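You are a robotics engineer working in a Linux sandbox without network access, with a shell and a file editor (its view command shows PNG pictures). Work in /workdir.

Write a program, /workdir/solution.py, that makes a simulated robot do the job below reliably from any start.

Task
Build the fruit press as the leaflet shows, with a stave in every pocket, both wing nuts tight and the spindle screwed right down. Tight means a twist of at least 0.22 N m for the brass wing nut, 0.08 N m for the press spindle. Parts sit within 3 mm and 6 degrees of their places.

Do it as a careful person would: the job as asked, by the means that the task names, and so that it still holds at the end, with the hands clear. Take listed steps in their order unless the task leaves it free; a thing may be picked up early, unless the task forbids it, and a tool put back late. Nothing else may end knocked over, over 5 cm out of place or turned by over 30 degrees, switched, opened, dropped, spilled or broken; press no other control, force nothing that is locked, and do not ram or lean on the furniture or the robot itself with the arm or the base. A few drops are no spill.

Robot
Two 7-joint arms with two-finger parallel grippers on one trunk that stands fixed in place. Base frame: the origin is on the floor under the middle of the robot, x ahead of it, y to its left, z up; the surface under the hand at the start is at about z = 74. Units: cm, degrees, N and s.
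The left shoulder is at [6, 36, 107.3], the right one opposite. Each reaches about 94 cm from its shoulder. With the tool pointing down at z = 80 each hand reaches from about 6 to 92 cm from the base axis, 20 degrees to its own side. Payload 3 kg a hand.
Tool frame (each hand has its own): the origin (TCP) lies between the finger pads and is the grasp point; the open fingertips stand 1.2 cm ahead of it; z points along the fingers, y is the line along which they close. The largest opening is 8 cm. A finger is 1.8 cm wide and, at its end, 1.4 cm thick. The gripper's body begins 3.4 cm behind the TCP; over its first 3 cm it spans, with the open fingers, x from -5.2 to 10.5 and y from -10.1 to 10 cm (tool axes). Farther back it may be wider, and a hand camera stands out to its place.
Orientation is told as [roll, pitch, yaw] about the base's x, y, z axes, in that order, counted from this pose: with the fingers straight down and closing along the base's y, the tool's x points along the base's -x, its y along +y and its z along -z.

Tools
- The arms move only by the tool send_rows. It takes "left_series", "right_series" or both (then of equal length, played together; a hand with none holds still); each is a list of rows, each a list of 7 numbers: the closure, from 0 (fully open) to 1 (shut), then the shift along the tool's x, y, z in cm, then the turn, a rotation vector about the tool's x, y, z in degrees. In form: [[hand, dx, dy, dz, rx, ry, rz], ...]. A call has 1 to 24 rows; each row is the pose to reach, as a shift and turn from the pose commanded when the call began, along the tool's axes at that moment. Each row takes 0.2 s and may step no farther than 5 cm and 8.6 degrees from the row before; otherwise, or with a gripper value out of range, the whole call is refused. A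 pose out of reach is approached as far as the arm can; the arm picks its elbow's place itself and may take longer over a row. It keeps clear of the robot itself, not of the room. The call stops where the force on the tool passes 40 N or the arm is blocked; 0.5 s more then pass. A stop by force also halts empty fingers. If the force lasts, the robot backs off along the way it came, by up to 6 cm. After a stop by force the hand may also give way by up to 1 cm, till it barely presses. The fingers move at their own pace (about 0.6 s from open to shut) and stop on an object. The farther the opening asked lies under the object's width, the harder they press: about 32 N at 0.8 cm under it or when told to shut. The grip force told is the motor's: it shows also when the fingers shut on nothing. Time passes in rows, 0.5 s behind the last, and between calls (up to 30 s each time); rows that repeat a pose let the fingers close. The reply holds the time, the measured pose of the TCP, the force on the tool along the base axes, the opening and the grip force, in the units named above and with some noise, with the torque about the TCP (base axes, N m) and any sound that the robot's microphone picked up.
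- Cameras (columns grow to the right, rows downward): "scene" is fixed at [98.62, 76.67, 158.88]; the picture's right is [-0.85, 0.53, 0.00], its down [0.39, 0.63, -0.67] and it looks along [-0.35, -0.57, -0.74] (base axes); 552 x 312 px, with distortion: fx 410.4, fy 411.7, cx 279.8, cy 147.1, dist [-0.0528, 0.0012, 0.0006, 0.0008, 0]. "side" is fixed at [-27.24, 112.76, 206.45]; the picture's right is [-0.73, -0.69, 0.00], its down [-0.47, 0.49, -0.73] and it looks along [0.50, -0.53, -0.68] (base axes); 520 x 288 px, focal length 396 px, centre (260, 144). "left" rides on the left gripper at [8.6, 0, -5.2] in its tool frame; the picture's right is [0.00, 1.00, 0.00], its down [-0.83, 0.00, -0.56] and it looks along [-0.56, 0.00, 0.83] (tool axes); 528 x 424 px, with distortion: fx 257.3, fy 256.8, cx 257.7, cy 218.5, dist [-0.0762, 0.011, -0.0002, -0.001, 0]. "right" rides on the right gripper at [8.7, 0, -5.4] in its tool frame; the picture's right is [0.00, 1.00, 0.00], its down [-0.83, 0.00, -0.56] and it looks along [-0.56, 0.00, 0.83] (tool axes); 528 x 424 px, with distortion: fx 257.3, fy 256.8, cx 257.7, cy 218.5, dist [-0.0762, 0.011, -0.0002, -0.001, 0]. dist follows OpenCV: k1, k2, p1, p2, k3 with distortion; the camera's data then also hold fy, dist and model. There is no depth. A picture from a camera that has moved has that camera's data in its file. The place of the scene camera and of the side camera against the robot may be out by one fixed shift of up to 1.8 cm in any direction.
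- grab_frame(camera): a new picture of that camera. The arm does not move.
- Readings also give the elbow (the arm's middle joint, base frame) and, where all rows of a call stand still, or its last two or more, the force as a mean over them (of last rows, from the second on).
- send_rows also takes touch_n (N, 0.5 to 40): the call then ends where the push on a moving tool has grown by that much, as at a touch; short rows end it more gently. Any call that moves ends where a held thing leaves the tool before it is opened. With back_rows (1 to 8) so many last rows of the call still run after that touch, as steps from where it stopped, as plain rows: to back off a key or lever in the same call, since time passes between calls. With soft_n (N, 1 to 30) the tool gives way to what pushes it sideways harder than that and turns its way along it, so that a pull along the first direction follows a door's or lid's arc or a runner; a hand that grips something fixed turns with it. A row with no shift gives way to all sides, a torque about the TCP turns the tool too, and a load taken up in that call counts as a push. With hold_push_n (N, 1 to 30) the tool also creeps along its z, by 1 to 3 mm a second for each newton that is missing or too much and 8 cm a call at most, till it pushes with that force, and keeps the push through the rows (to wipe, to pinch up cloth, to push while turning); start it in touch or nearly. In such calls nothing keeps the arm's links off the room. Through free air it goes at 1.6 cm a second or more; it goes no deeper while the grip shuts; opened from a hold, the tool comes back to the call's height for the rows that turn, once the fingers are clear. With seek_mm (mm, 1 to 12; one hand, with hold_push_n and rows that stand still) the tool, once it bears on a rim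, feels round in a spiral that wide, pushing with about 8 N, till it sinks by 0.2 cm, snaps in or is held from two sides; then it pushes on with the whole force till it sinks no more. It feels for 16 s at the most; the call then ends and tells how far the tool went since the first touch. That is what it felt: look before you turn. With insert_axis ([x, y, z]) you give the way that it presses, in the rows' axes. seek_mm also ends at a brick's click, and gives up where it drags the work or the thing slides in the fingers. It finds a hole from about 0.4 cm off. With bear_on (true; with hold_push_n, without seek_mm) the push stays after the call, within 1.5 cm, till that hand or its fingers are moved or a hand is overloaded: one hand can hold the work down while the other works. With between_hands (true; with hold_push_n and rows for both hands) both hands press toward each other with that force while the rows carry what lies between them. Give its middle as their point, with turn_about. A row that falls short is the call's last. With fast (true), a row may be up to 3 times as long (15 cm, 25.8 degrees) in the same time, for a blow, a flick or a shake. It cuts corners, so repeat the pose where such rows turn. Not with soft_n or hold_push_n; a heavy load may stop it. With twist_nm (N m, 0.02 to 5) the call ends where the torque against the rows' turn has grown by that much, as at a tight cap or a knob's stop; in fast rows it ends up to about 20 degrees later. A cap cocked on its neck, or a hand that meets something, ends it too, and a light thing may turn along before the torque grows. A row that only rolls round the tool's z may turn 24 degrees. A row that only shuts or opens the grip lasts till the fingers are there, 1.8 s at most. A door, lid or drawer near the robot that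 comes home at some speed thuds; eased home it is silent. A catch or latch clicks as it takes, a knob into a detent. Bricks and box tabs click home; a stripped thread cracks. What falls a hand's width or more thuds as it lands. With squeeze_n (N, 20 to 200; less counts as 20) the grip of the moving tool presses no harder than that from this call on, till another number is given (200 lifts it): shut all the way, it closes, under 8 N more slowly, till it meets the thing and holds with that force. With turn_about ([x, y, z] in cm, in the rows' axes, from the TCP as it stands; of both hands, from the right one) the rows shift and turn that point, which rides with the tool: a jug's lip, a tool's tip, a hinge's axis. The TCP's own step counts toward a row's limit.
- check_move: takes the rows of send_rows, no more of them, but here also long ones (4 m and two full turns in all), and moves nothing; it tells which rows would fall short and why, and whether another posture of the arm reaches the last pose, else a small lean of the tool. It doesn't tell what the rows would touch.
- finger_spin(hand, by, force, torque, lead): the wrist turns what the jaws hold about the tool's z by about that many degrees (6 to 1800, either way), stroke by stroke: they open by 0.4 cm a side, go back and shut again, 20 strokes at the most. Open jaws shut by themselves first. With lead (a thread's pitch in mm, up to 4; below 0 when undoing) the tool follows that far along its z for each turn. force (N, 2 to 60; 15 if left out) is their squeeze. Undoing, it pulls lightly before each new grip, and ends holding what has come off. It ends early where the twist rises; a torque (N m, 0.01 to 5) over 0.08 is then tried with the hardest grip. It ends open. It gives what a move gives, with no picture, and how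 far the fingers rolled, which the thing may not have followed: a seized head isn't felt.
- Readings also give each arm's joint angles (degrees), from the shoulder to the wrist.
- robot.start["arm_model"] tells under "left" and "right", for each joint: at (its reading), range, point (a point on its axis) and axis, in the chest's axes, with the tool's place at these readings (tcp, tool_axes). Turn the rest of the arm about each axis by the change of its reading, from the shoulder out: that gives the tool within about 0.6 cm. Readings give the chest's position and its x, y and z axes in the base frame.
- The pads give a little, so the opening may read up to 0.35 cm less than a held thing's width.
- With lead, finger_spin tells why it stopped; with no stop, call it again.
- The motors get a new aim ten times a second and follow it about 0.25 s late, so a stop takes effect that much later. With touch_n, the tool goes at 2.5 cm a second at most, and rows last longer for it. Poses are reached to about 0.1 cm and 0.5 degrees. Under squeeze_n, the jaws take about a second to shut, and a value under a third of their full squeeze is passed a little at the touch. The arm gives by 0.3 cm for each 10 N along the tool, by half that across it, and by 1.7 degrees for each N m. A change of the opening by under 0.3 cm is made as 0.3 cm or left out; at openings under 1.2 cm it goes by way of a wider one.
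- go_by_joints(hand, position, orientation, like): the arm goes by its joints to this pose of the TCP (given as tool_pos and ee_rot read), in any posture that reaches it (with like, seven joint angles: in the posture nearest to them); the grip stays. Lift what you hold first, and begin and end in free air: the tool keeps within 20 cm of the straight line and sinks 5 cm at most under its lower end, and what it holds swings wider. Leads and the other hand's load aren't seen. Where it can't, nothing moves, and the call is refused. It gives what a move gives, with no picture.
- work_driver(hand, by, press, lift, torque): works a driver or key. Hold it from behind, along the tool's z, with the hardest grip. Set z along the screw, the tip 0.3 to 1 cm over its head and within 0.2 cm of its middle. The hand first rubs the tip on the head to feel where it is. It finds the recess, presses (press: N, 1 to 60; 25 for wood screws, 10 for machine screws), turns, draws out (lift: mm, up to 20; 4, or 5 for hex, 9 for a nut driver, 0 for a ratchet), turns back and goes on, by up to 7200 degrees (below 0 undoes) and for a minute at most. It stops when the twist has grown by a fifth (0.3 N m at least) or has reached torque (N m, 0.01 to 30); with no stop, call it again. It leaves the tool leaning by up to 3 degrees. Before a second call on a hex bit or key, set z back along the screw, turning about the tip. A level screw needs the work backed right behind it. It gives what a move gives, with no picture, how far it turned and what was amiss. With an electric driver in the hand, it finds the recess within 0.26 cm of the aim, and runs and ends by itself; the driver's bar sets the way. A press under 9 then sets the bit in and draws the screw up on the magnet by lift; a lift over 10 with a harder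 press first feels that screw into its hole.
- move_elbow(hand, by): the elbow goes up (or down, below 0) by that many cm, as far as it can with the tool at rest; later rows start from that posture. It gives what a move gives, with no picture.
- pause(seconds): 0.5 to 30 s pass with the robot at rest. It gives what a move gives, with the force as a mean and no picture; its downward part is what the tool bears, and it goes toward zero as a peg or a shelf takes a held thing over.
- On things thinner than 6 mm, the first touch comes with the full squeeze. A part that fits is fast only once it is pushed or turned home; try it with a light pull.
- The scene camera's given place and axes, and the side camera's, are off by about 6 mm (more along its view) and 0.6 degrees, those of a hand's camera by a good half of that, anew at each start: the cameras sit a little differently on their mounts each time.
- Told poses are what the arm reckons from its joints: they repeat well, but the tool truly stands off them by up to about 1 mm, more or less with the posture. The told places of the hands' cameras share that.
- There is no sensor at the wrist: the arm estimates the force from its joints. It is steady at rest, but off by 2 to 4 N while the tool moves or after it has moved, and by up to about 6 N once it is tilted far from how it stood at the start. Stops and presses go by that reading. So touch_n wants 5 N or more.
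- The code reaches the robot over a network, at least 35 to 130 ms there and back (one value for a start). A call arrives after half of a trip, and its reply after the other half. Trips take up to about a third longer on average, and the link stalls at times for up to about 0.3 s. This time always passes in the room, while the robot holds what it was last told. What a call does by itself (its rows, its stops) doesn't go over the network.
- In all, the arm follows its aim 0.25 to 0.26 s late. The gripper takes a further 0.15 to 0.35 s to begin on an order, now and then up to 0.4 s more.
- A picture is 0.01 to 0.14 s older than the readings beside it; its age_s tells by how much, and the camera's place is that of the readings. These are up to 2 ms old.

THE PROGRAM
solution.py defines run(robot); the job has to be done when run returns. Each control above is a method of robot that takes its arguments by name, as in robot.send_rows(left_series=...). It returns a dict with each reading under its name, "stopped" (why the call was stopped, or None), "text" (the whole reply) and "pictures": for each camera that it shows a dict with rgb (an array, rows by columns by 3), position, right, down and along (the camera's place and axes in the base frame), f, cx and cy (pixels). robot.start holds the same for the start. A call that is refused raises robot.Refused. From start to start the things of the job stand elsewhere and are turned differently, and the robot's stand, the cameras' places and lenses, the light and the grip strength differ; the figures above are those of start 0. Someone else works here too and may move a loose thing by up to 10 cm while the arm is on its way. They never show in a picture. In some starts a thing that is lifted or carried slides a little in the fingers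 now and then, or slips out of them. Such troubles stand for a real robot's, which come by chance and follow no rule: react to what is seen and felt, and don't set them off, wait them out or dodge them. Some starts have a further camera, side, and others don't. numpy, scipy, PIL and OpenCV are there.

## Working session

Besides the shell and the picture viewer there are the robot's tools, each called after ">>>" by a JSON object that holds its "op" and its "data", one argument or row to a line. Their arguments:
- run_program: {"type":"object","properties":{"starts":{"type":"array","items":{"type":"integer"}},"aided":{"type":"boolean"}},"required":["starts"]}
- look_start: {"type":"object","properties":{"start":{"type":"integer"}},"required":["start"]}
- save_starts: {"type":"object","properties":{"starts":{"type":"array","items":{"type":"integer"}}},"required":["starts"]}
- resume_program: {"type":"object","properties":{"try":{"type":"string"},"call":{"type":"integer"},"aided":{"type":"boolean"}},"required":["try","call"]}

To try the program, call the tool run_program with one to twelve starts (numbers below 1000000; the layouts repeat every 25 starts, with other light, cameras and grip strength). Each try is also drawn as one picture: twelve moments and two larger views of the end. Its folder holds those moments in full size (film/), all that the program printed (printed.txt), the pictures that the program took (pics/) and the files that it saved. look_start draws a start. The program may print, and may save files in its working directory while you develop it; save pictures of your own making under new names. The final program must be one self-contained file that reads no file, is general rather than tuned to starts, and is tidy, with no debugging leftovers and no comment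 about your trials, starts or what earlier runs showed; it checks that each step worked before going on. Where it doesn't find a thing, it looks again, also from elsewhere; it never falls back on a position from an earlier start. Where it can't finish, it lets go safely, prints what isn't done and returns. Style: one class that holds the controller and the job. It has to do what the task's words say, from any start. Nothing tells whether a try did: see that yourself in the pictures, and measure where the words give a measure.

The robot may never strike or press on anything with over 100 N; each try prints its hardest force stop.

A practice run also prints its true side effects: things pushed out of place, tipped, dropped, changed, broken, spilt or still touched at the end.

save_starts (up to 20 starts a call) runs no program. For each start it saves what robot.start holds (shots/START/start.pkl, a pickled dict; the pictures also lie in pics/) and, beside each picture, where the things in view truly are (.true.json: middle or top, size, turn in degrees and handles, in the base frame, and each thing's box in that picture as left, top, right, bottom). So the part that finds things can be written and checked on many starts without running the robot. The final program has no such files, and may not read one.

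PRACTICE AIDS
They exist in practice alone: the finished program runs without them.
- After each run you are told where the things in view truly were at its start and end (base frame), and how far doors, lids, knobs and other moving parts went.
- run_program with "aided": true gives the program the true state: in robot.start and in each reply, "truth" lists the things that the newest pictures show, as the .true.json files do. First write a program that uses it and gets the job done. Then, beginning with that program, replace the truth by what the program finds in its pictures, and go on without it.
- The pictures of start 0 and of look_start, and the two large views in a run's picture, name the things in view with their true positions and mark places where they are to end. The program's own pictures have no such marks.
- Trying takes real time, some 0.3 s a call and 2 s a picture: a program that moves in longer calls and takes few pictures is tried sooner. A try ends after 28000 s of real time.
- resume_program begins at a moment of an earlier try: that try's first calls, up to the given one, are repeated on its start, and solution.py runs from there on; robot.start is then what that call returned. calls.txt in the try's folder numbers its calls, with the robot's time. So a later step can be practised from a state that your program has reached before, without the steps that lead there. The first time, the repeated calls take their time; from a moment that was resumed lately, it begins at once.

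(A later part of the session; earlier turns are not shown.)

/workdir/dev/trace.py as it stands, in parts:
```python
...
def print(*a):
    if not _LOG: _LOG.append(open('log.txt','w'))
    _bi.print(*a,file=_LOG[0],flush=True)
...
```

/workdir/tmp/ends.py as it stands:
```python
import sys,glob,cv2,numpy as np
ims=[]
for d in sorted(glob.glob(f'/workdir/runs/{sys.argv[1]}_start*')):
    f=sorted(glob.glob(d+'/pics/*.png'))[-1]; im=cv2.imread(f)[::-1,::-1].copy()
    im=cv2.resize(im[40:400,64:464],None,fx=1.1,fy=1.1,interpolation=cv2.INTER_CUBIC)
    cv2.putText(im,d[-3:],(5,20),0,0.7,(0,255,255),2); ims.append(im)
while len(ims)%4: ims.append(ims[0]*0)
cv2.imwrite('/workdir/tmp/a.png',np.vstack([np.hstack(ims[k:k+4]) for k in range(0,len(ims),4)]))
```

>>> {"op": "run_program", "data": {
  "starts": [264,265,266,267,268,269,270,271,272,273,274,275]
}}

```text
start 264: the program ran to its end; ended at 1657 s after 1017 calls; force stops 0; side effects: none; picture: runs/079_start264/film.png
truly, at the start (base frame, cm): press pan middle [83.4, 5.1, 81.7], turned -100.0 degrees; drain plate middle [82.6, 31.9, 75.3], turned 42.0 degrees; beech stave middle [59.6, 44.8, 79.0], turned -96.0 degrees; beech stave middle [59.1, 39.5, 79.0], turned -96.0 degrees; beech stave middle [58.6, 34.1, 79.0], turned -96.0 degrees; beech stave middle [58.0, 28.7, 79.0], turned -96.0 degrees; beech stave middle [64.6, 44.3, 79.0], turned -96.0 degrees; beech stave middle [64.1, 39.0, 79.0], turned -96.0 degrees; beech stave middle [63.6, 33.6, 79.0], turned -96.0 degrees; beech stave middle [63.0, 28.2, 79.0], turned -96.0 degrees; beech stave middle [69.6, 43.9, 79.0], turned -96.0 degrees; beech stave middle [69.1, 38.5, 79.0], turned -96.0 degrees; beech stave middle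 [68.5, 33.1, 79.0], turned -96.0 degrees; beech stave middle [68.0, 27.7, 79.0], turned -96.0 degrees; red hoop middle [83.5, -19.2, 74.8], turned 80.0 degrees; pressure plate middle [90.0, 46.7, 76.7], turned -56.0 degrees
truly, at the end (base frame, cm): press pan middle [63.0, 6.9, 81.7], turned -57.0 degrees; drain plate middle [64.1, 7.6, 78.3], turned 0.0 degrees; beech stave middle [65.7, 2.6, 81.5], turned -162.0 degrees; beech stave middle [62.9, 2.4, 81.5], turned -12.0 degrees; beech stave middle [60.5, 3.7, 81.5], turned -42.0 degrees; beech stave middle [59.0, 5.9, 81.5], turned -72.0 degrees; beech stave middle [58.8, 8.6, 81.5], turned -102.0 degrees; beech stave middle [60.1, 11.0, 81.5], turned -132.0 degrees; beech stave middle [62.4, 12.6, 81.5], turned 18.0 degrees; beech stave middle [65.1, 12.7, 81.5], turned -12.0 degrees; beech stave middle [67.5, 11.4, 81.5], turned -42.0 degrees; beech stave middle [69.0, 9.2, 81.5], turned -72.0 degrees; beech stave middle [69.1, 6.5, 81.5], turned -102.0 degrees; beech stave middle [68.0, 4.1, 81.5], turned -132.0 degrees; red hoop middle [64.0, 7.6, 85.4], turned 123.0 degrees; pressure plate middle [64.1, 7.6, 82.3], turned -8.0 degrees
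Trouble: the fingers missed the spindle.
The drain is in place.
The stave 1 is in place.
The stave 2 is in place.
The stave 3 is in place.
The stave 4 is in place.
The stave 5 is in place.
The stave 6 is in place.
The stave 7 is in place.
The stave 8 is in place.
The stave 9 is in place.
The stave 10 is in place.
The stave 11 is in place.
The stave 12 is in place.
The hoop is in place.
The plate is in place.
The beam is in place.
The first nut holds a twist of 0.85 N m.
The first nut is in place.
The second nut holds a twist of 0.68 N m.
The second nut is in place.
The spindle holds a twist of 1.50 N m.
The spindle is in place.
The press is built.

start 265: the program ran to its end; ended at 1370 s after 828 calls; force stops 0; side effects: none; picture: runs/079_start265/film.png
truly, at the start (base frame, cm): press pan middle [67.3, 8.0, 81.7], turned -19.0 degrees; drain plate middle [81.1, 27.9, 75.3], turned 109.0 degrees; beech stave middle [55.2, 43.4, 79.0], turned -80.0 degrees; beech stave middle [56.2, 38.1, 79.0], turned -80.0 degrees; beech stave middle [57.1, 32.8, 79.0], turned -80.0 degrees; beech stave middle [58.1, 27.5, 79.0], turned -80.0 degrees; beech stave middle [60.1, 44.3, 79.0], turned -80.0 degrees; beech stave middle [61.1, 39.0, 79.0], turned -80.0 degrees; beech stave middle [62.1, 33.7, 79.0], turned -80.0 degrees; beech stave middle [63.0, 28.3, 79.0], turned -80.0 degrees; beech stave middle [65.1, 45.2, 79.0], turned -80.0 degrees; beech stave middle [66.0, 39.9, 79.0], turned -80.0 degrees; beech stave middle [67.0, 34.5, 79.0], turned -80.0 degrees; beech stave middle [67.9, 29.2, 79.0], turned -80.0 degrees; red hoop middle [82.6, -26.5, 74.8], turned 100.0 degrees; pressure plate middle [82.3, 43.4, 76.7], turned -51.0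 degrees
truly, at the end (base frame, cm): press pan middle [62.8, 6.8, 81.7], turned -42.0 degrees; drain plate middle [63.6, 7.6, 78.3], turned 68.0 degrees; beech stave middle [66.4, 3.3, 81.5], turned -147.0 degrees; beech stave middle [63.8, 2.5, 81.5], turned 3.0 degrees; beech stave middle [61.2, 3.0, 81.5], turned -27.0 degrees; beech stave middle [59.1, 4.8, 81.5], turned -57.0 degrees; beech stave middle [58.3, 7.4, 81.5], turned -87.0 degrees; beech stave middle [58.9, 10.1, 81.5], turned -117.0 degrees; beech stave middle [60.7, 12.1, 81.5], turned -147.0 degrees; beech stave middle [63.3, 12.9, 81.5], turned 3.0 degrees; beech stave middle [66.0, 12.3, 81.5], turned -27.0 degrees; beech stave middle [67.9, 10.5, 81.5], turned -57.0 degrees; beech stave middle [68.8, 7.9, 81.5], turned -88.0 degrees; beech stave middle [68.3, 5.3, 81.5], turned -117.0 degrees; red hoop middle [63.6, 7.7, 85.4], turned 138.0 degrees; pressure plate middle [63.6, 7.6, 82.3], turned -94.0 degrees
The drain is in place.
The stave 1 is in place.
The stave 2 is in place.
The stave 3 is in place.
The stave 4 is in place.
The stave 5 is in place.
The stave 6 is in place.
The stave 7 is in place.
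The stave 8 is in place.
The stave 9 is in place.
The stave 10 is in place.
The stave 11 is in place.
The stave 12 is in place.
The hoop is in place.
The plate is in place.
The beam is in place.
The first nut holds a twist of 0.87 N m.
The first nut is in place.
The second nut holds a twist of 0.78 N m.
The second nut is in place.
The spindle holds a twist of 1.12 N m.
The spindle is in place.
The press is built.

start 266: the program ran to its end; ended at 1273 s after 779 calls; force stops 0; side effects: none; picture: runs/079_start266/film.png
truly, at the start (base frame, cm): press pan middle [63.9, -3.7, 81.7], turned 122.0 degrees; drain plate middle [85.9, 3.7, 75.3], turned -42.0 degrees; beech stave middle [62.4, 35.1, 79.0], turned -89.0 degrees; beech stave middle [62.5, 29.7, 79.0], turned -89.0 degrees; beech stave middle [62.6, 24.3, 79.0], turned -89.0 degrees; beech stave middle [62.7, 18.9, 79.0], turned -89.0 degrees; beech stave middle [67.4, 35.2, 79.0], turned -89.0 degrees; beech stave middle [67.5, 29.8, 79.0], turned -89.0 degrees; beech stave middle [67.6, 24.4, 79.0], turned -89.0 degrees; beech stave middle [67.7, 19.0, 79.0], turned -89.0 degrees; beech stave middle [72.4, 35.3, 79.0], turned -89.0 degrees; beech stave middle [72.5, 29.9, 79.0], turned -89.0 degrees; beech stave middle [72.6, 24.5, 79.0], turned -89.0 degrees; beech stave middle [72.7, 19.1, 79.0], turned -89.0 degrees; red hoop middle [79.5, -32.9, 74.8], turned -79.0 degrees; pressure plate middle [85.2, 28.1, 76.7], turned 49.0 degrees
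truly, at the end (base frame, cm): press pan middle [63.9, -3.8, 81.7], turned 122.0 degrees; drain plate middle [62.9, -4.5, 78.3], turned 50.0 degrees; beech stave middle [61.4, 0.6, 81.5], turned -163.0 degrees; beech stave middle [64.1, 0.6, 81.5], turned -13.0 degrees; beech stave middle [66.5, -0.7, 81.5], turned -43.0 degrees; beech stave middle [67.9, -3.0, 81.5], turned -73.0 degrees; beech stave middle [68.0, -5.7, 81.5], turned -103.0 degrees; beech stave middle [66.8, -8.1, 81.5], turned -133.0 degrees; beech stave middle [64.5, -9.5, 81.5], turned -163.0 degrees; beech stave middle [61.7, -9.6, 81.5], turned -13.0 degrees; beech stave middle [59.3, -8.3, 81.5], turned -43.0 degrees; beech stave middle [57.9, -6.0, 81.5], turned -73.0 degrees; beech stave middle [57.8, -3.3, 81.5], turned -103.0 degrees; beech stave middle [59.1, -0.9, 81.5], turned -133.0 degrees; red hoop middle [62.8, -4.5, 85.4], turned 122.0 degrees; pressure plate middle [62.8, -4.5, 82.3], turned 14.0 degrees
The drain is in place.
The stave 1 is in place.
The stave 2 is in place.
The stave 3 is in place.
The stave 4 is in place.
The stave 5 is in place.
The stave 6 is in place.
The stave 7 is in place.
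The stave 8 is in place.
The stave 9 is in place.
The stave 10 is in place.
The stave 11 is in place.
The stave 12 is in place.
The hoop is in place.
Trouble: the plate slipped out of the fingers.
Trouble: the plate slipped out of the fingers.
The plate is in place.
The beam is in place.
The first nut holds a twist of 0.70 N m.
The first nut is in place.
The second nut holds a twist of 0.78 N m.
The second nut is in place.
The spindle holds a twist of 1.69 N m.
The spindle is in place.
The press is built.

start 267: the program ran to its end; ended at 1421 s after 870 calls; force stops 0; side effects: none; picture: runs/079_start267/film.png
truly, at the start (base frame, cm): press pan middle [74.6, 12.9, 81.7], turned 172.0 degrees; drain plate middle [83.5, 32.5, 75.3], turned 130.0 degrees; beech stave middle [54.6, 49.1, 79.0], turned -95.0 degrees; beech stave middle [54.2, 43.7, 79.0], turned -95.0 degrees; beech stave middle [53.8, 38.3, 79.0], turned -95.0 degrees; beech stave middle [53.3, 32.9, 79.0], turned -95.0 degrees; beech stave middle [59.6, 48.7, 79.0], turned -95.0 degrees; beech stave middle [59.2, 43.3, 79.0], turned -95.0 degrees; beech stave middle [58.8, 37.9, 79.0], turned -95.0 degrees; beech stave middle [58.3, 32.5, 79.0], turned -95.0 degrees; beech stave middle [64.6, 48.3, 79.0], turned -95.0 degrees; beech stave middle [64.2, 42.9, 79.0], turned -95.0 degrees; beech stave middle [63.7, 37.5, 79.0], turned -95.0 degrees; beech stave middle [63.3, 32.1, 79.0], turned -95.0 degrees; red hoop middle [74.9, -14.6, 74.8], turned -53.0 degrees; pressure plate middle [80.9, 46.4, 76.7], turned -76.0 degrees
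truly, at the end (base frame, cm): press pan middle [61.2, 14.8, 81.7], turned 137.0 degrees; drain plate middle [60.5, 13.9, 78.3], turned 74.0 degrees; beech stave middle [57.6, 18.4, 81.5], turned -148.0 degrees; beech stave middle [60.3, 19.1, 81.5], turned 2.0 degrees; beech stave middle [62.9, 18.5, 81.5], turned -28.0 degrees; beech stave middle [64.9, 16.7, 81.5], turned -58.0 degrees; beech stave middle [65.6, 14.1, 81.5], turned -89.0 degrees; beech stave middle [65.0, 11.4, 81.5], turned -118.0 degrees; beech stave middle [63.2, 9.5, 81.5], turned -148.0 degrees; beech stave middle [60.6, 8.7, 81.5], turned 2.0 degrees; beech stave middle [57.9, 9.3, 81.5], turned -29.0 degrees; beech stave middle [56.0, 11.2, 81.5], turned -58.0 degrees; beech stave middle [55.2, 13.8, 81.5], turned -88.0 degrees; beech stave middle [55.8, 16.4, 81.5], turned -118.0 degrees; red hoop middle [60.3, 13.8, 85.4], turned 137.0 degrees; pressure plate middle [60.5, 13.9, 82.3], turned -135.0 degrees
Trouble: the fingers missed the drain.
The drain is in place.
The stave 1 is in place.
The stave 2 is in place.
The stave 3 is in place.
The stave 4 is in place.
The stave 5 is in place.
The stave 6 is in place.
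The stave 7 is in place.
The stave 8 is in place.
The stave 9 is in place.
The stave 10 is in place.
The stave 11 is in place.
The stave 12 is in place.
The hoop is in place.
The plate is in place.
The beam is in place.
Trouble: the first nut slipped out of the fingers.
The first nut holds a twist of 0.98 N m.
The first nut is in place.
The second nut holds a twist of 0.69 N m.
The second nut is in place.
The spindle holds a twist of 0.95 N m.
The spindle is in place.
The press is built.

start 268: the program ran to its end; ended at 1317 s after 791 calls; force stops 0; side effects: none; picture: runs/079_start268/film.png
truly, at the start (base frame, cm): press pan middle [68.0, -4.0, 81.7], turned 67.0 degrees; drain plate middle [83.8, 18.5, 75.3], turned 91.0 degrees; beech stave middle [59.5, 37.6, 79.0], turned -84.0 degrees; beech stave middle [60.0, 32.2, 79.0], turned -84.0 degrees; beech stave middle [60.6, 26.8, 79.0], turned -84.0 degrees; beech stave middle [61.1, 21.5, 79.0], turned -84.0 degrees; beech stave middle [64.4, 38.1, 79.0], turned -84.0 degrees; beech stave middle [65.0, 32.7, 79.0], turned -84.0 degrees; beech stave middle [65.6, 27.3, 79.0], turned -84.0 degrees; beech stave middle [66.1, 22.0, 79.0], turned -84.0 degrees; beech stave middle [69.4, 38.6, 79.0], turned -84.0 degrees; beech stave middle [70.0, 33.2, 79.0], turned -84.0 degrees; beech stave middle [70.5, 27.9, 79.0], turned -84.0 degrees; beech stave middle [71.1, 22.5, 79.0], turned -84.0 degrees; red hoop middle [84.7, -30.1, 74.8], turned -172.0 degrees; pressure plate middle [88.4, 36.0, 76.7], turned -3.0 degrees
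truly, at the end (base frame, cm): press pan middle [64.9, -1.0, 81.7], turned 93.0 degrees; drain plate middle [63.7, -1.1, 78.3], turned 79.0 degrees; beech stave middle [64.8, 4.0, 81.5], turned -12.0 degrees; beech stave middle [67.2, 2.8, 81.5], turned -42.0 degrees; beech stave middle [68.7, 0.5, 81.5], turned -72.0 degrees; beech stave middle [68.8, -2.2, 81.5], turned -103.0 degrees; beech stave middle [67.5, -4.6, 81.5], turned -133.0 degrees; beech stave middle [65.3, -6.1, 81.5], turned -162.0 degrees; beech stave middle [62.6, -6.2, 81.5], turned -13.0 degrees; beech stave middle [60.2, -5.0, 81.5], turned -43.0 degrees; beech stave middle [58.7, -2.6, 81.5], turned -72.0 degrees; beech stave middle [58.5, 0.1, 81.5], turned -102.0 degrees; beech stave middle [59.8, 2.5, 81.5], turned -132.0 degrees; beech stave middle [62.1, 3.9, 81.5], turned -162.0 degrees; red hoop middle [63.7, -1.0, 85.4], turned 92.0 degrees; pressure plate middle [63.7, -1.1, 82.3], turned -62.0 degrees
The drain is in place.
The stave 1 is in place.
The stave 2 is in place.
The stave 3 is in place.
The stave 4 is in place.
The stave 5 is in place.
The stave 6 is in place.
The stave 7 is in place.
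The stave 8 is in place.
The stave 9 is in place.
The stave 10 is in place.
The stave 11 is in place.
The stave 12 is in place.
The hoop is in place.
The plate is in place.
The beam is in place.
The first nut holds a twist of 0.78 N m.
The first nut is in place.
The second nut holds a twist of 0.88 N m.
The second nut is in place.
The spindle holds a twist of 0.47 N m.
The spindle is in place.
The press is built.

start 269: the program ran to its end; ended at 1447 s after 890 calls; force stops 0; side effects: none; picture: runs/079_start269/film.png
truly, at the start (base frame, cm): press pan middle [77.2, 8.5, 81.7], turned 1.0 degrees; drain plate middle [79.1, 26.3, 75.3], turned 113.0 degrees; beech stave middle [55.1, 40.0, 79.0], turned -94.0 degrees; beech stave middle [54.7, 34.6, 79.0], turned -94.0 degrees; beech stave middle [54.3, 29.2, 79.0], turned -94.0 degrees; beech stave middle [53.9, 23.9, 79.0], turned -94.0 degrees; beech stave middle [60.1, 39.7, 79.0], turned -94.0 degrees; beech stave middle [59.7, 34.3, 79.0], turned -94.0 degrees; beech stave middle [59.3, 28.9, 79.0], turned -94.0 degrees; beech stave middle [58.9, 23.5, 79.0], turned -94.0 degrees; beech stave middle [65.0, 39.3, 79.0], turned -94.0 degrees; beech stave middle [64.7, 33.9, 79.0], turned -94.0 degrees; beech stave middle [64.3, 28.5, 79.0], turned -94.0 degrees; beech stave middle [63.9, 23.1, 79.0], turned -94.0 degrees; red hoop middle [90.8, -29.4, 74.8], turned 92.0 degrees; pressure plate middle [74.1, 45.1, 76.7], turned 99.0 degrees
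truly, at the end (base frame, cm): press pan middle [62.4, 4.9, 81.7], turned -30.0 degrees; drain plate middle [63.1, 5.9, 78.3], turned 99.0 degrees; beech stave middle [66.7, 2.3, 81.5], turned -135.0 degrees; beech stave middle [64.4, 0.9, 81.5], turned 15.0 degrees; beech stave middle [61.6, 0.9, 81.5], turned -15.0 degrees; beech stave middle [59.3, 2.2, 81.5], turned -45.0 degrees; beech stave middle [57.9, 4.6, 81.5], turned -75.0 degrees; beech stave middle [57.9, 7.3, 81.5], turned -105.0 degrees; beech stave middle [59.2, 9.6, 81.5], turned -135.0 degrees; beech stave middle [61.6, 11.0, 81.5], turned -164.0 degrees; beech stave middle [64.3, 11.0, 81.5], turned -15.0 degrees; beech stave middle [66.7, 9.7, 81.5], turned -45.0 degrees; beech stave middle [68.0, 7.4, 81.5], turned -75.0 degrees; beech stave middle [68.0, 4.7, 81.5], turned -104.0 degrees; red hoop middle [63.0, 5.9, 85.4], turned 150.0 degrees; pressure plate middle [63.0, 5.9, 82.3], turned 69.0 degrees
The drain is in place.
The stave 1 is in place.
The stave 2 is in place.
The stave 3 is in place.
Trouble: the stave 4 slipped out of the fingers.
The stave 4 is in place.
Trouble: the stave 5 slipped out of the fingers.
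The stave 5 is in place.
The stave 6 is in place.
The stave 7 is in place.
The stave 8 is in place.
The stave 9 is in place.
The stave 10 is in place.
The stave 11 is in place.
The stave 12 is in place.
The hoop is in place.
The plate is in place.
The beam is in place.
The first nut holds a twist of 0.81 N m.
The first nut is in place.
The second nut holds a twist of 0.86 N m.
The second nut is in place.
The spindle holds a twist of 0.93 N m.
The spindle is in place.
The press is built.

start 270: the program ran to its end; ended at 1496 s after 876 calls; force stops 0; side effects: none; picture: runs/079_start270/film.png
truly, at the start (base frame, cm): press pan middle [68.8, 6.7, 81.7], turned 63.0 degrees; drain plate middle [90.0, 14.7, 75.3], turned 16.0 degrees; beech stave middle [59.8, 44.6, 79.0], turned -90.0 degrees; beech stave middle [59.8, 39.2, 79.0], turned -90.0 degrees; beech stave middle [59.8, 33.8, 79.0], turned -90.0 degrees; beech stave middle [59.7, 28.4, 79.0], turned -90.0 degrees; beech stave middle [64.8, 44.6, 79.0], turned -90.0 degrees; beech stave middle [64.8, 39.2, 79.0], turned -90.0 degrees; beech stave middle [64.8, 33.8, 79.0], turned -90.0 degrees; beech stave middle [64.7, 28.4, 79.0], turned -90.0 degrees; beech stave middle [69.8, 44.6, 79.0], turned -90.0 degrees; beech stave middle [69.8, 39.2, 79.0], turned -90.0 degrees; beech stave middle [69.8, 33.8, 79.0], turned -90.0 degrees; beech stave middle [69.7, 28.4, 79.0], turned -90.0 degrees; red hoop middle [83.3, -19.8, 74.8], turned -109.0 degrees; pressure plate middle [92.0, 30.5, 76.7], turned -50.0 degrees
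truly, at the end (base frame, cm): press pan middle [66.7, 5.8, 81.7], turned 119.0 degrees; drain plate middle [65.7, 5.2, 78.3], turned 76.0 degrees; beech stave middle [64.4, 10.3, 81.5], turned 14.0 degrees; beech stave middle [67.1, 10.3, 81.5], turned -16.0 degrees; beech stave middle [69.5, 8.9, 81.5], turned -46.0 degrees; beech stave middle [70.8, 6.5, 81.5], turned -76.0 degrees; beech stave middle [70.8, 3.8, 81.5], turned -106.0 degrees; beech stave middle [69.4, 1.5, 81.5], turned -136.0 degrees; beech stave middle [67.0, 0.1, 81.5], turned 14.0 degrees; beech stave middle [64.3, 0.2, 81.5], turned -16.0 degrees; beech stave middle [62.0, 1.6, 81.5], turned -46.0 degrees; beech stave middle [60.7, 3.9, 81.5], turned -76.0 degrees; beech stave middle [60.7, 6.6, 81.5], turned -105.0 degrees; beech stave middle [62.0, 9.0, 81.5], turned -136.0 degrees; red hoop middle [65.8, 5.3, 85.4], turned -61.0 degrees; pressure plate middle [65.8, 5.2, 82.3], turned 9.0 degrees
The drain is in place.
The stave 1 is in place.
The stave 2 is in place.
The stave 3 is in place.
The stave 4 is in place.
The stave 5 is in place.
The stave 6 is in place.
The stave 7 is in place.
The stave 8 is in place.
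The stave 9 is in place.
The stave 10 is in place.
The stave 11 is in place.
The stave 12 is in place.
The hoop is in place.
The plate is in place.
The beam is in place.
The first nut holds a twist of 0.73 N m.
The first nut is in place.
The second nut holds a twist of 0.76 N m.
The second nut is in place.
The spindle holds a twist of 1.01 N m.
The spindle is in place.
The press is built.

start 271: the program ran to its end; ended at 1465 s after 892 calls; force stops 0; side effects: none; picture: runs/079_start271/film.png
truly, at the start (base frame, cm): press pan middle [76.1, -4.4, 81.7], turned -127.0 degrees; drain plate middle [79.0, 21.5, 75.3], turned -173.0 degrees; beech stave middle [58.2, 33.6, 79.0], turned -83.0 degrees; beech stave middle [58.9, 28.3, 79.0], turned -83.0 degrees; beech stave middle [59.5, 22.9, 79.0], turned -83.0 degrees; beech stave middle [60.2, 17.5, 79.0], turned -83.0 degrees; beech stave middle [63.2, 34.2, 79.0], turned -83.0 degrees; beech stave middle [63.9, 28.9, 79.0], turned -83.0 degrees; beech stave middle [64.5, 23.5, 79.0], turned -83.0 degrees; beech stave middle [65.2, 18.1, 79.0], turned -83.0 degrees; beech stave middle [68.2, 34.8, 79.0], turned -83.0 degrees; beech stave middle [68.8, 29.5, 79.0], turned -83.0 degrees; beech stave middle [69.5, 24.1, 79.0], turned -83.0 degrees; beech stave middle [70.1, 18.7, 79.0], turned -83.0 degrees; red hoop middle [84.2, -33.7, 74.8], turned -109.0 degrees; pressure plate middle [81.9, 32.7, 76.7], turned 91.0 degrees
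truly, at the end (base frame, cm): press pan middle [61.8, -3.8, 81.7], turned -114.0 degrees; drain plate middle [62.9, -4.4, 78.3], turned -92.0 degrees; beech stave middle [59.7, -8.4, 81.5], turned -38.0 degrees; beech stave middle [58.1, -6.2, 81.5], turned -69.0 degrees; beech stave middle [57.8, -3.5, 81.5], turned -99.0 degrees; beech stave middle [58.9, -1.0, 81.5], turned -129.0 degrees; beech stave middle [61.1, 0.6, 81.5], turned -159.0 degrees; beech stave middle [63.7, 0.9, 81.5], turned -9.0 degrees; beech stave middle [66.2, -0.2, 81.5], turned -39.0 degrees; beech stave middle [67.8, -2.4, 81.5], turned -69.0 degrees; beech stave middle [68.1, -5.1, 81.5], turned -99.0 degrees; beech stave middle [67.1, -7.5, 81.5], turned -129.0 degrees; beech stave middle [64.8, -9.1, 81.5], turned -159.0 degrees; beech stave middle [62.2, -9.4, 81.5], turned -9.0 degrees; red hoop middle [63.0, -4.2, 85.4], turned -113.0 degrees; pressure plate middle [62.9, -4.3, 82.3], turned 53.0 degrees
The drain is in place.
The stave 1 is in place.
The stave 2 is in place.
The stave 3 is in place.
The stave 4 is in place.
The stave 5 is in place.
The stave 6 is in place.
The stave 7 is in place.
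The stave 8 is in place.
The stave 9 is in place.
The stave 10 is in place.
The stave 11 is in place.
The stave 12 is in place.
The hoop is in place.
The plate is in place.
The beam is in place.
Trouble: the fingers missed the first nut.
The first nut holds a twist of 0.76 N m.
The first nut is in place.
The second nut holds a twist of 0.91 N m.
The second nut is in place.
The spindle holds a twist of 0.46 N m.
The spindle is in place.
The press is built.

start 272: the program ran to its end; ended at 1523 s after 921 calls; force stops 0; side effects: none; picture: runs/079_start272/film.png
truly, at the start (base frame, cm): press pan middle [65.1, 16.5, 81.7], turned 5.0 degrees; drain plate middle [85.5, 21.5, 75.3], turned 15.0 degrees; beech stave middle [51.5, 52.9, 79.0], turned -90.0 degrees; beech stave middle [51.4, 47.5, 79.0], turned -90.0 degrees; beech stave middle [51.4, 42.1, 79.0], turned -90.0 degrees; beech stave middle [51.4, 36.7, 79.0], turned -90.0 degrees; beech stave middle [56.5, 52.9, 79.0], turned -90.0 degrees; beech stave middle [56.4, 47.5, 79.0], turned -90.0 degrees; beech stave middle [56.4, 42.1, 79.0], turned -90.0 degrees; beech stave middle [56.4, 36.7, 79.0], turned -90.0 degrees; beech stave middle [61.5, 52.9, 79.0], turned -90.0 degrees; beech stave middle [61.4, 47.5, 79.0], turned -90.0 degrees; beech stave middle [61.4, 42.1, 79.0], turned -90.0 degrees; beech stave middle [61.4, 36.7, 79.0], turned -90.0 degrees; red hoop middle [74.8, -12.8, 74.8], turned 169.0 degrees; pressure plate middle [82.0, 35.9, 76.7], turned 29.0 degrees
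truly, at the end (base frame, cm): press pan middle [58.2, 13.3, 81.7], turned -49.0 degrees; drain plate middle [59.0, 14.1, 78.3], turned -50.0 degrees; beech stave middle [61.4, 9.3, 81.5], turned -154.0 degrees; beech stave middle [58.7, 8.8, 81.5], turned -4.0 degrees; beech stave middle [56.2, 9.7, 81.5], turned -34.0 degrees; beech stave middle [54.4, 11.8, 81.5], turned -64.0 degrees; beech stave middle [53.8, 14.4, 81.5], turned -94.0 degrees; beech stave middle [54.7, 17.0, 81.5], turned -124.0 degrees; beech stave middle [56.8, 18.8, 81.5], turned 26.0 degrees; beech stave middle [59.4, 19.3, 81.5], turned -4.0 degrees; beech stave middle [62.0, 18.4, 81.5], turned -34.0 degrees; beech stave middle [63.8, 16.3, 81.5], turned -64.0 degrees; beech stave middle [64.3, 13.7, 81.5], turned -94.0 degrees; beech stave middle [63.4, 11.1, 81.5], turned -124.0 degrees; red hoop middle [59.1, 14.1, 85.4], turned -49.0 degrees; pressure plate middle [59.1, 14.1, 82.3], turned -19.0 degrees
Trouble: the drain is not seen in its place.
The drain is in place.
The stave 1 is in place.
The stave 2 is in place.
The stave 3 is in place.
The stave 4 is in place.
The stave 5 is in place.
The stave 6 is in place.
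The stave 7 is in place.
The stave 8 is in place.
The stave 9 is in place.
The stave 10 is in place.
The stave 11 is in place.
The stave 12 is in place.
The hoop is in place.
The plate is in place.
The beam is in place.
The first nut holds a twist of 0.88 N m.
The first nut is in place.
The second nut holds a twist of 0.76 N m.
The second nut is in place.
Trouble: the spindle is not where it was seen.
The spindle holds a twist of 0.80 N m.
The spindle is in place.
The press is built.

start 273: the program ran to its end; ended at 1405 s after 859 calls; force stops 0; side effects: none; picture: runs/079_start273/film.png
truly, at the start (base frame, cm): press pan middle [70.7, 3.3, 81.7], turned 115.0 degrees; drain plate middle [50.9, 7.4, 75.3], turned -99.0 degrees; beech stave middle [50.5, 43.2, 79.0], turned -76.0 degrees; beech stave middle [51.8, 37.9, 79.0], turned -76.0 degrees; beech stave middle [53.1, 32.7, 79.0], turned -76.0 degrees; beech stave middle [54.4, 27.4, 79.0], turned -76.0 degrees; beech stave middle [55.3, 44.4, 79.0], turned -76.0 degrees; beech stave middle [56.6, 39.1, 79.0], turned -76.0 degrees; beech stave middle [58.0, 33.9, 79.0], turned -76.0 degrees; beech stave middle [59.3, 28.7, 79.0], turned -76.0 degrees; beech stave middle [60.2, 45.6, 79.0], turned -76.0 degrees; beech stave middle [61.5, 40.4, 79.0], turned -76.0 degrees; beech stave middle [62.8, 35.1, 79.0], turned -76.0 degrees; beech stave middle [64.1, 29.9, 79.0], turned -76.0 degrees; red hoop middle [73.8, -27.2, 74.8], turned -58.0 degrees; pressure plate middle [80.9, 33.1, 76.7], turned 68.0 degrees
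truly, at the end (base frame, cm): press pan middle [66.7, 1.5, 81.7], turned 114.0 degrees; drain plate middle [65.5, 1.1, 78.3], turned -90.0 degrees; beech stave middle [64.8, 6.2, 81.5], turned 9.0 degrees; beech stave middle [67.4, 5.9, 81.5], turned -21.0 degrees; beech stave middle [69.7, 4.3, 81.5], turned -51.0 degrees; beech stave middle [70.8, 1.8, 81.5], turned -81.0 degrees; beech stave middle [70.5, -0.9, 81.5], turned -111.0 degrees; beech stave middle [68.9, -3.1, 81.5], turned -141.0 degrees; beech stave middle [66.4, -4.2, 81.5], turned 9.0 degrees; beech stave middle [63.7, -3.9, 81.5], turned -21.0 degrees; beech stave middle [61.5, -2.3, 81.5], turned -51.0 degrees; beech stave middle [60.4, 0.2, 81.5], turned -81.0 degrees; beech stave middle [60.7, 2.9, 81.5], turned -111.0 degrees; beech stave middle [62.3, 5.1, 81.5], turned -141.0 degrees; red hoop middle [65.6, 1.0, 85.4], turned 114.0 degrees; pressure plate middle [65.5, 1.0, 82.3], turned 16.0 degrees
The drain is in place.
The stave 1 is in place.
The stave 2 is in place.
The stave 3 is in place.
The stave 4 is in place.
The stave 5 is in place.
The stave 6 is in place.
The stave 7 is in place.
The stave 8 is in place.
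The stave 9 is in place.
The stave 10 is in place.
The stave 11 is in place.
The stave 12 is in place.
The hoop is in place.
The plate is in place.
Trouble: the beam is not where it was seen.
Trouble: the beam slipped out of the fingers.
The beam is in place.
The first nut holds a twist of 0.79 N m.
The first nut is in place.
Trouble: the second nut slipped out of the fingers.
The second nut holds a twist of 0.97 N m.
The second nut is in place.
The spindle holds a twist of 1.00 N m.
The spindle is in place.
The press is built.

start 274: the program ran to its end; ended at 1447 s after 898 calls; force stops 0; side effects: none; picture: runs/079_start274/film.png
truly, at the start (base frame, cm): press pan middle [78.9, 5.6, 81.7], turned 119.0 degrees; drain plate middle [79.5, 34.1, 75.3], turned -22.0 degrees; beech stave middle [58.1, 43.0, 79.0], turned -83.0 degrees; beech stave middle [58.7, 37.6, 79.0], turned -83.0 degrees; beech stave middle [59.4, 32.3, 79.0], turned -83.0 degrees; beech stave middle [60.1, 26.9, 79.0], turned -83.0 degrees; beech stave middle [63.0, 43.6, 79.0], turned -83.0 degrees; beech stave middle [63.7, 38.2, 79.0], turned -83.0 degrees; beech stave middle [64.4, 32.9, 79.0], turned -83.0 degrees; beech stave middle [65.0, 27.5, 79.0], turned -83.0 degrees; beech stave middle [68.0, 44.2, 79.0], turned -83.0 degrees; beech stave middle [68.6, 38.9, 79.0], turned -83.0 degrees; beech stave middle [69.3, 33.5, 79.0], turned -83.0 degrees; beech stave middle [70.0, 28.1, 79.0], turned -83.0 degrees; red hoop middle [86.9, -20.7, 74.8], turned -87.0 degrees; pressure plate middle [83.0, 48.8, 76.7], turned 80.0 degrees
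truly, at the end (base frame, cm): press pan middle [65.3, 5.6, 81.7], turned 119.0 degrees; drain plate middle [64.3, 5.0, 78.3], turned 38.0 degrees; beech stave middle [62.9, 10.1, 81.5], turned 14.0 degrees; beech stave middle [65.7, 10.1, 81.5], turned -16.0 degrees; beech stave middle [68.0, 8.7, 81.5], turned -46.0 degrees; beech stave middle [69.3, 6.3, 81.5], turned -76.0 degrees; beech stave middle [69.2, 3.6, 81.5], turned -106.0 degrees; beech stave middle [67.9, 1.3, 81.5], turned -136.0 degrees; beech stave middle [65.5, -0.1, 81.5], turned -166.0 degrees; beech stave middle [62.8, 0.0, 81.5], turned -16.0 degrees; beech stave middle [60.5, 1.4, 81.5], turned -46.0 degrees; beech stave middle [59.2, 3.8, 81.5], turned -76.0 degrees; beech stave middle [59.2, 6.5, 81.5], turned -106.0 degrees; beech stave middle [60.6, 8.8, 81.5], turned -136.0 degrees; red hoop middle [64.2, 5.1, 85.4], turned -60.0 degrees; pressure plate middle [64.2, 5.0, 82.3], turned 19.0 degrees
The drain is in place.
The stave 1 is in place.
The stave 2 is in place.
The stave 3 is in place.
The stave 4 is in place.
The stave 5 is in place.
The stave 6 is in place.
The stave 7 is in place.
The stave 8 is in place.
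The stave 9 is in place.
The stave 10 is in place.
The stave 11 is in place.
The stave 12 is in place.
The hoop is in place.
The plate is in place.
The beam is in place.
Trouble: the first nut slipped out of the fingers.
The first nut holds a twist of 0.94 N m.
The first nut is in place.
The second nut holds a twist of 0.70 N m.
The second nut is in place.
The spindle holds a twist of 1.50 N m.
The spindle is in place.
The press is built.

start 275: the program ran to its end; ended at 1416 s after 841 calls; force stops 0; side effects: none; picture: runs/079_start275/film.png
truly, at the start (base frame, cm): press pan middle [67.7, 14.6, 81.7], turned -173.0 degrees; drain plate middle [89.2, 35.7, 75.3], turned 173.0 degrees; beech stave middle [49.4, 49.0, 79.0], turned -86.0 degrees; beech stave middle [49.8, 43.6, 79.0], turned -86.0 degrees; beech stave middle [50.1, 38.2, 79.0], turned -86.0 degrees; beech stave middle [50.5, 32.8, 79.0], turned -86.0 degrees; beech stave middle [54.4, 49.3, 79.0], turned -86.0 degrees; beech stave middle [54.7, 43.9, 79.0], turned -86.0 degrees; beech stave middle [55.1, 38.5, 79.0], turned -86.0 degrees; beech stave middle [55.5, 33.1, 79.0], turned -86.0 degrees; beech stave middle [59.4, 49.6, 79.0], turned -86.0 degrees; beech stave middle [59.7, 44.3, 79.0], turned -86.0 degrees; beech stave middle [60.1, 38.9, 79.0], turned -86.0 degrees; beech stave middle [60.5, 33.5, 79.0], turned -86.0 degrees; red hoop middle [72.5, -11.7, 74.8], turned -95.0 degrees; pressure plate middle [71.2, 47.6, 76.7], turned -87.0 degrees
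truly, at the end (base frame, cm): press pan middle [58.2, 14.2, 81.7], turned 149.0 degrees; drain plate middle [57.6, 13.1, 78.3], turned -53.0 degrees; beech stave middle [53.9, 16.8, 81.5], turned -136.0 degrees; beech stave middle [56.3, 18.2, 81.5], turned 15.0 degrees; beech stave middle [59.0, 18.2, 81.5], turned -16.0 degrees; beech stave middle [61.3, 16.8, 81.5], turned -46.0 degrees; beech stave middle [62.6, 14.4, 81.5], turned -76.0 degrees; beech stave middle [62.6, 11.7, 81.5], turned -106.0 degrees; beech stave middle [61.2, 9.4, 81.5], turned -136.0 degrees; beech stave middle [58.9, 8.1, 81.5], turned 14.0 degrees; beech stave middle [56.2, 8.1, 81.5], turned -16.0 degrees; beech stave middle [53.9, 9.5, 81.5], turned -46.0 degrees; beech stave middle [52.5, 11.8, 81.5], turned -76.0 degrees; beech stave middle [52.6, 14.5, 81.5], turned -105.0 degrees; red hoop middle [57.7, 13.1, 85.4], turned 149.0 degrees; pressure plate middle [57.6, 13.1, 82.3], turned -148.0 degrees
The drain is in place.
The stave 1 is in place.
The stave 2 is in place.
The stave 3 is in place.
The stave 4 is in place.
The stave 5 is in place.
The stave 6 is in place.
The stave 7 is in place.
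The stave 8 is in place.
The stave 9 is in place.
The stave 10 is in place.
The stave 11 is in place.
The stave 12 is in place.
Trouble: the hoop is not where it was seen.
The hoop is in place.
The plate is in place.
The beam is in place.
The first nut holds a twist of 0.72 N m.
The first nut is in place.
The second nut holds a twist of 0.78 N m.
The second nut is in place.
The spindle holds a twist of 1.15 N m.
The spindle is in place.
The press is built.
```

```bash
cd /workdir && cmp solution.py tmp/solution_079.py && python3 tmp/ends.py 079 && ls -la tmp/a.png; ls runs/079_start264; ls runs/079_start264/film
```

```text
-rw-r--r-- 1 agent agent 2579158 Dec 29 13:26 tmp/a.png
calls.txt
film
film.png
pics
printed.txt
solution.py
00_0s.png
01_58s.png
02_105s.png
03_171s.png
04_270s.png
05_419s.png
06_577s.png
07_751s.png
08_932s.png
09_1148s.png
10_1411s.png
11_1657s.png
```

View /workdir/tmp/a.png

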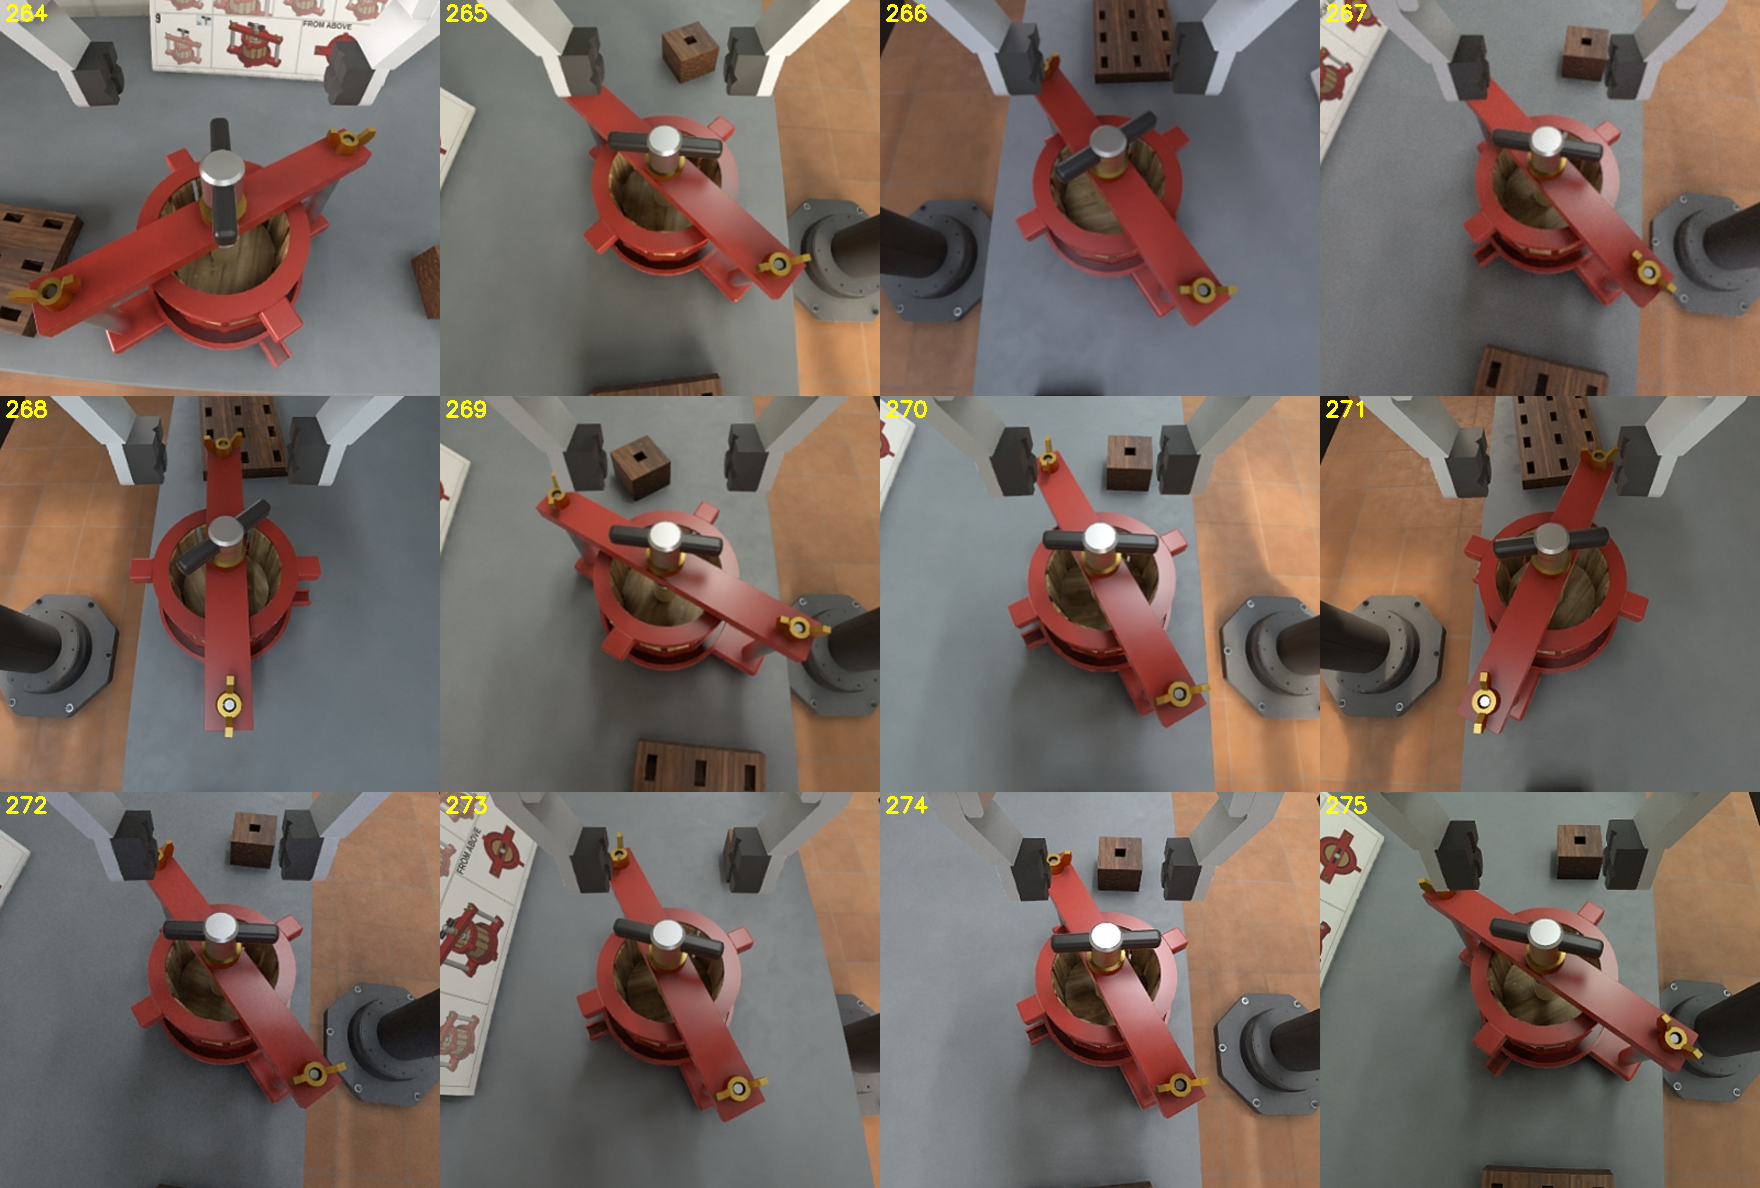

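```bash
cd /workdir && python3 - <<'E'
from PIL import Image
import glob
ims=[]
for s in (265,267):
    f=sorted(glob.glob(f'runs/079_start{s}/film/*.png'))[-1]
    im=Image.open(f).convert('RGB'); print(f,im.size)
    ims.append(im)
w=sum(i.width for i in ims);h=max(i.height for i in ims)
o=Image.new('RGB',(w,h));x=0
for i in ims:o.paste(i,(x,0));x+=i.width
k=1800/w
o.resize((1800,int(h*k)),Image.LANCZOS).save('tmp/b.png')
E
```

```text
runs/079_start265/film/11_1370s.png (640, 400)
runs/079_start267/film/11_1421s.png (640, 400)
```

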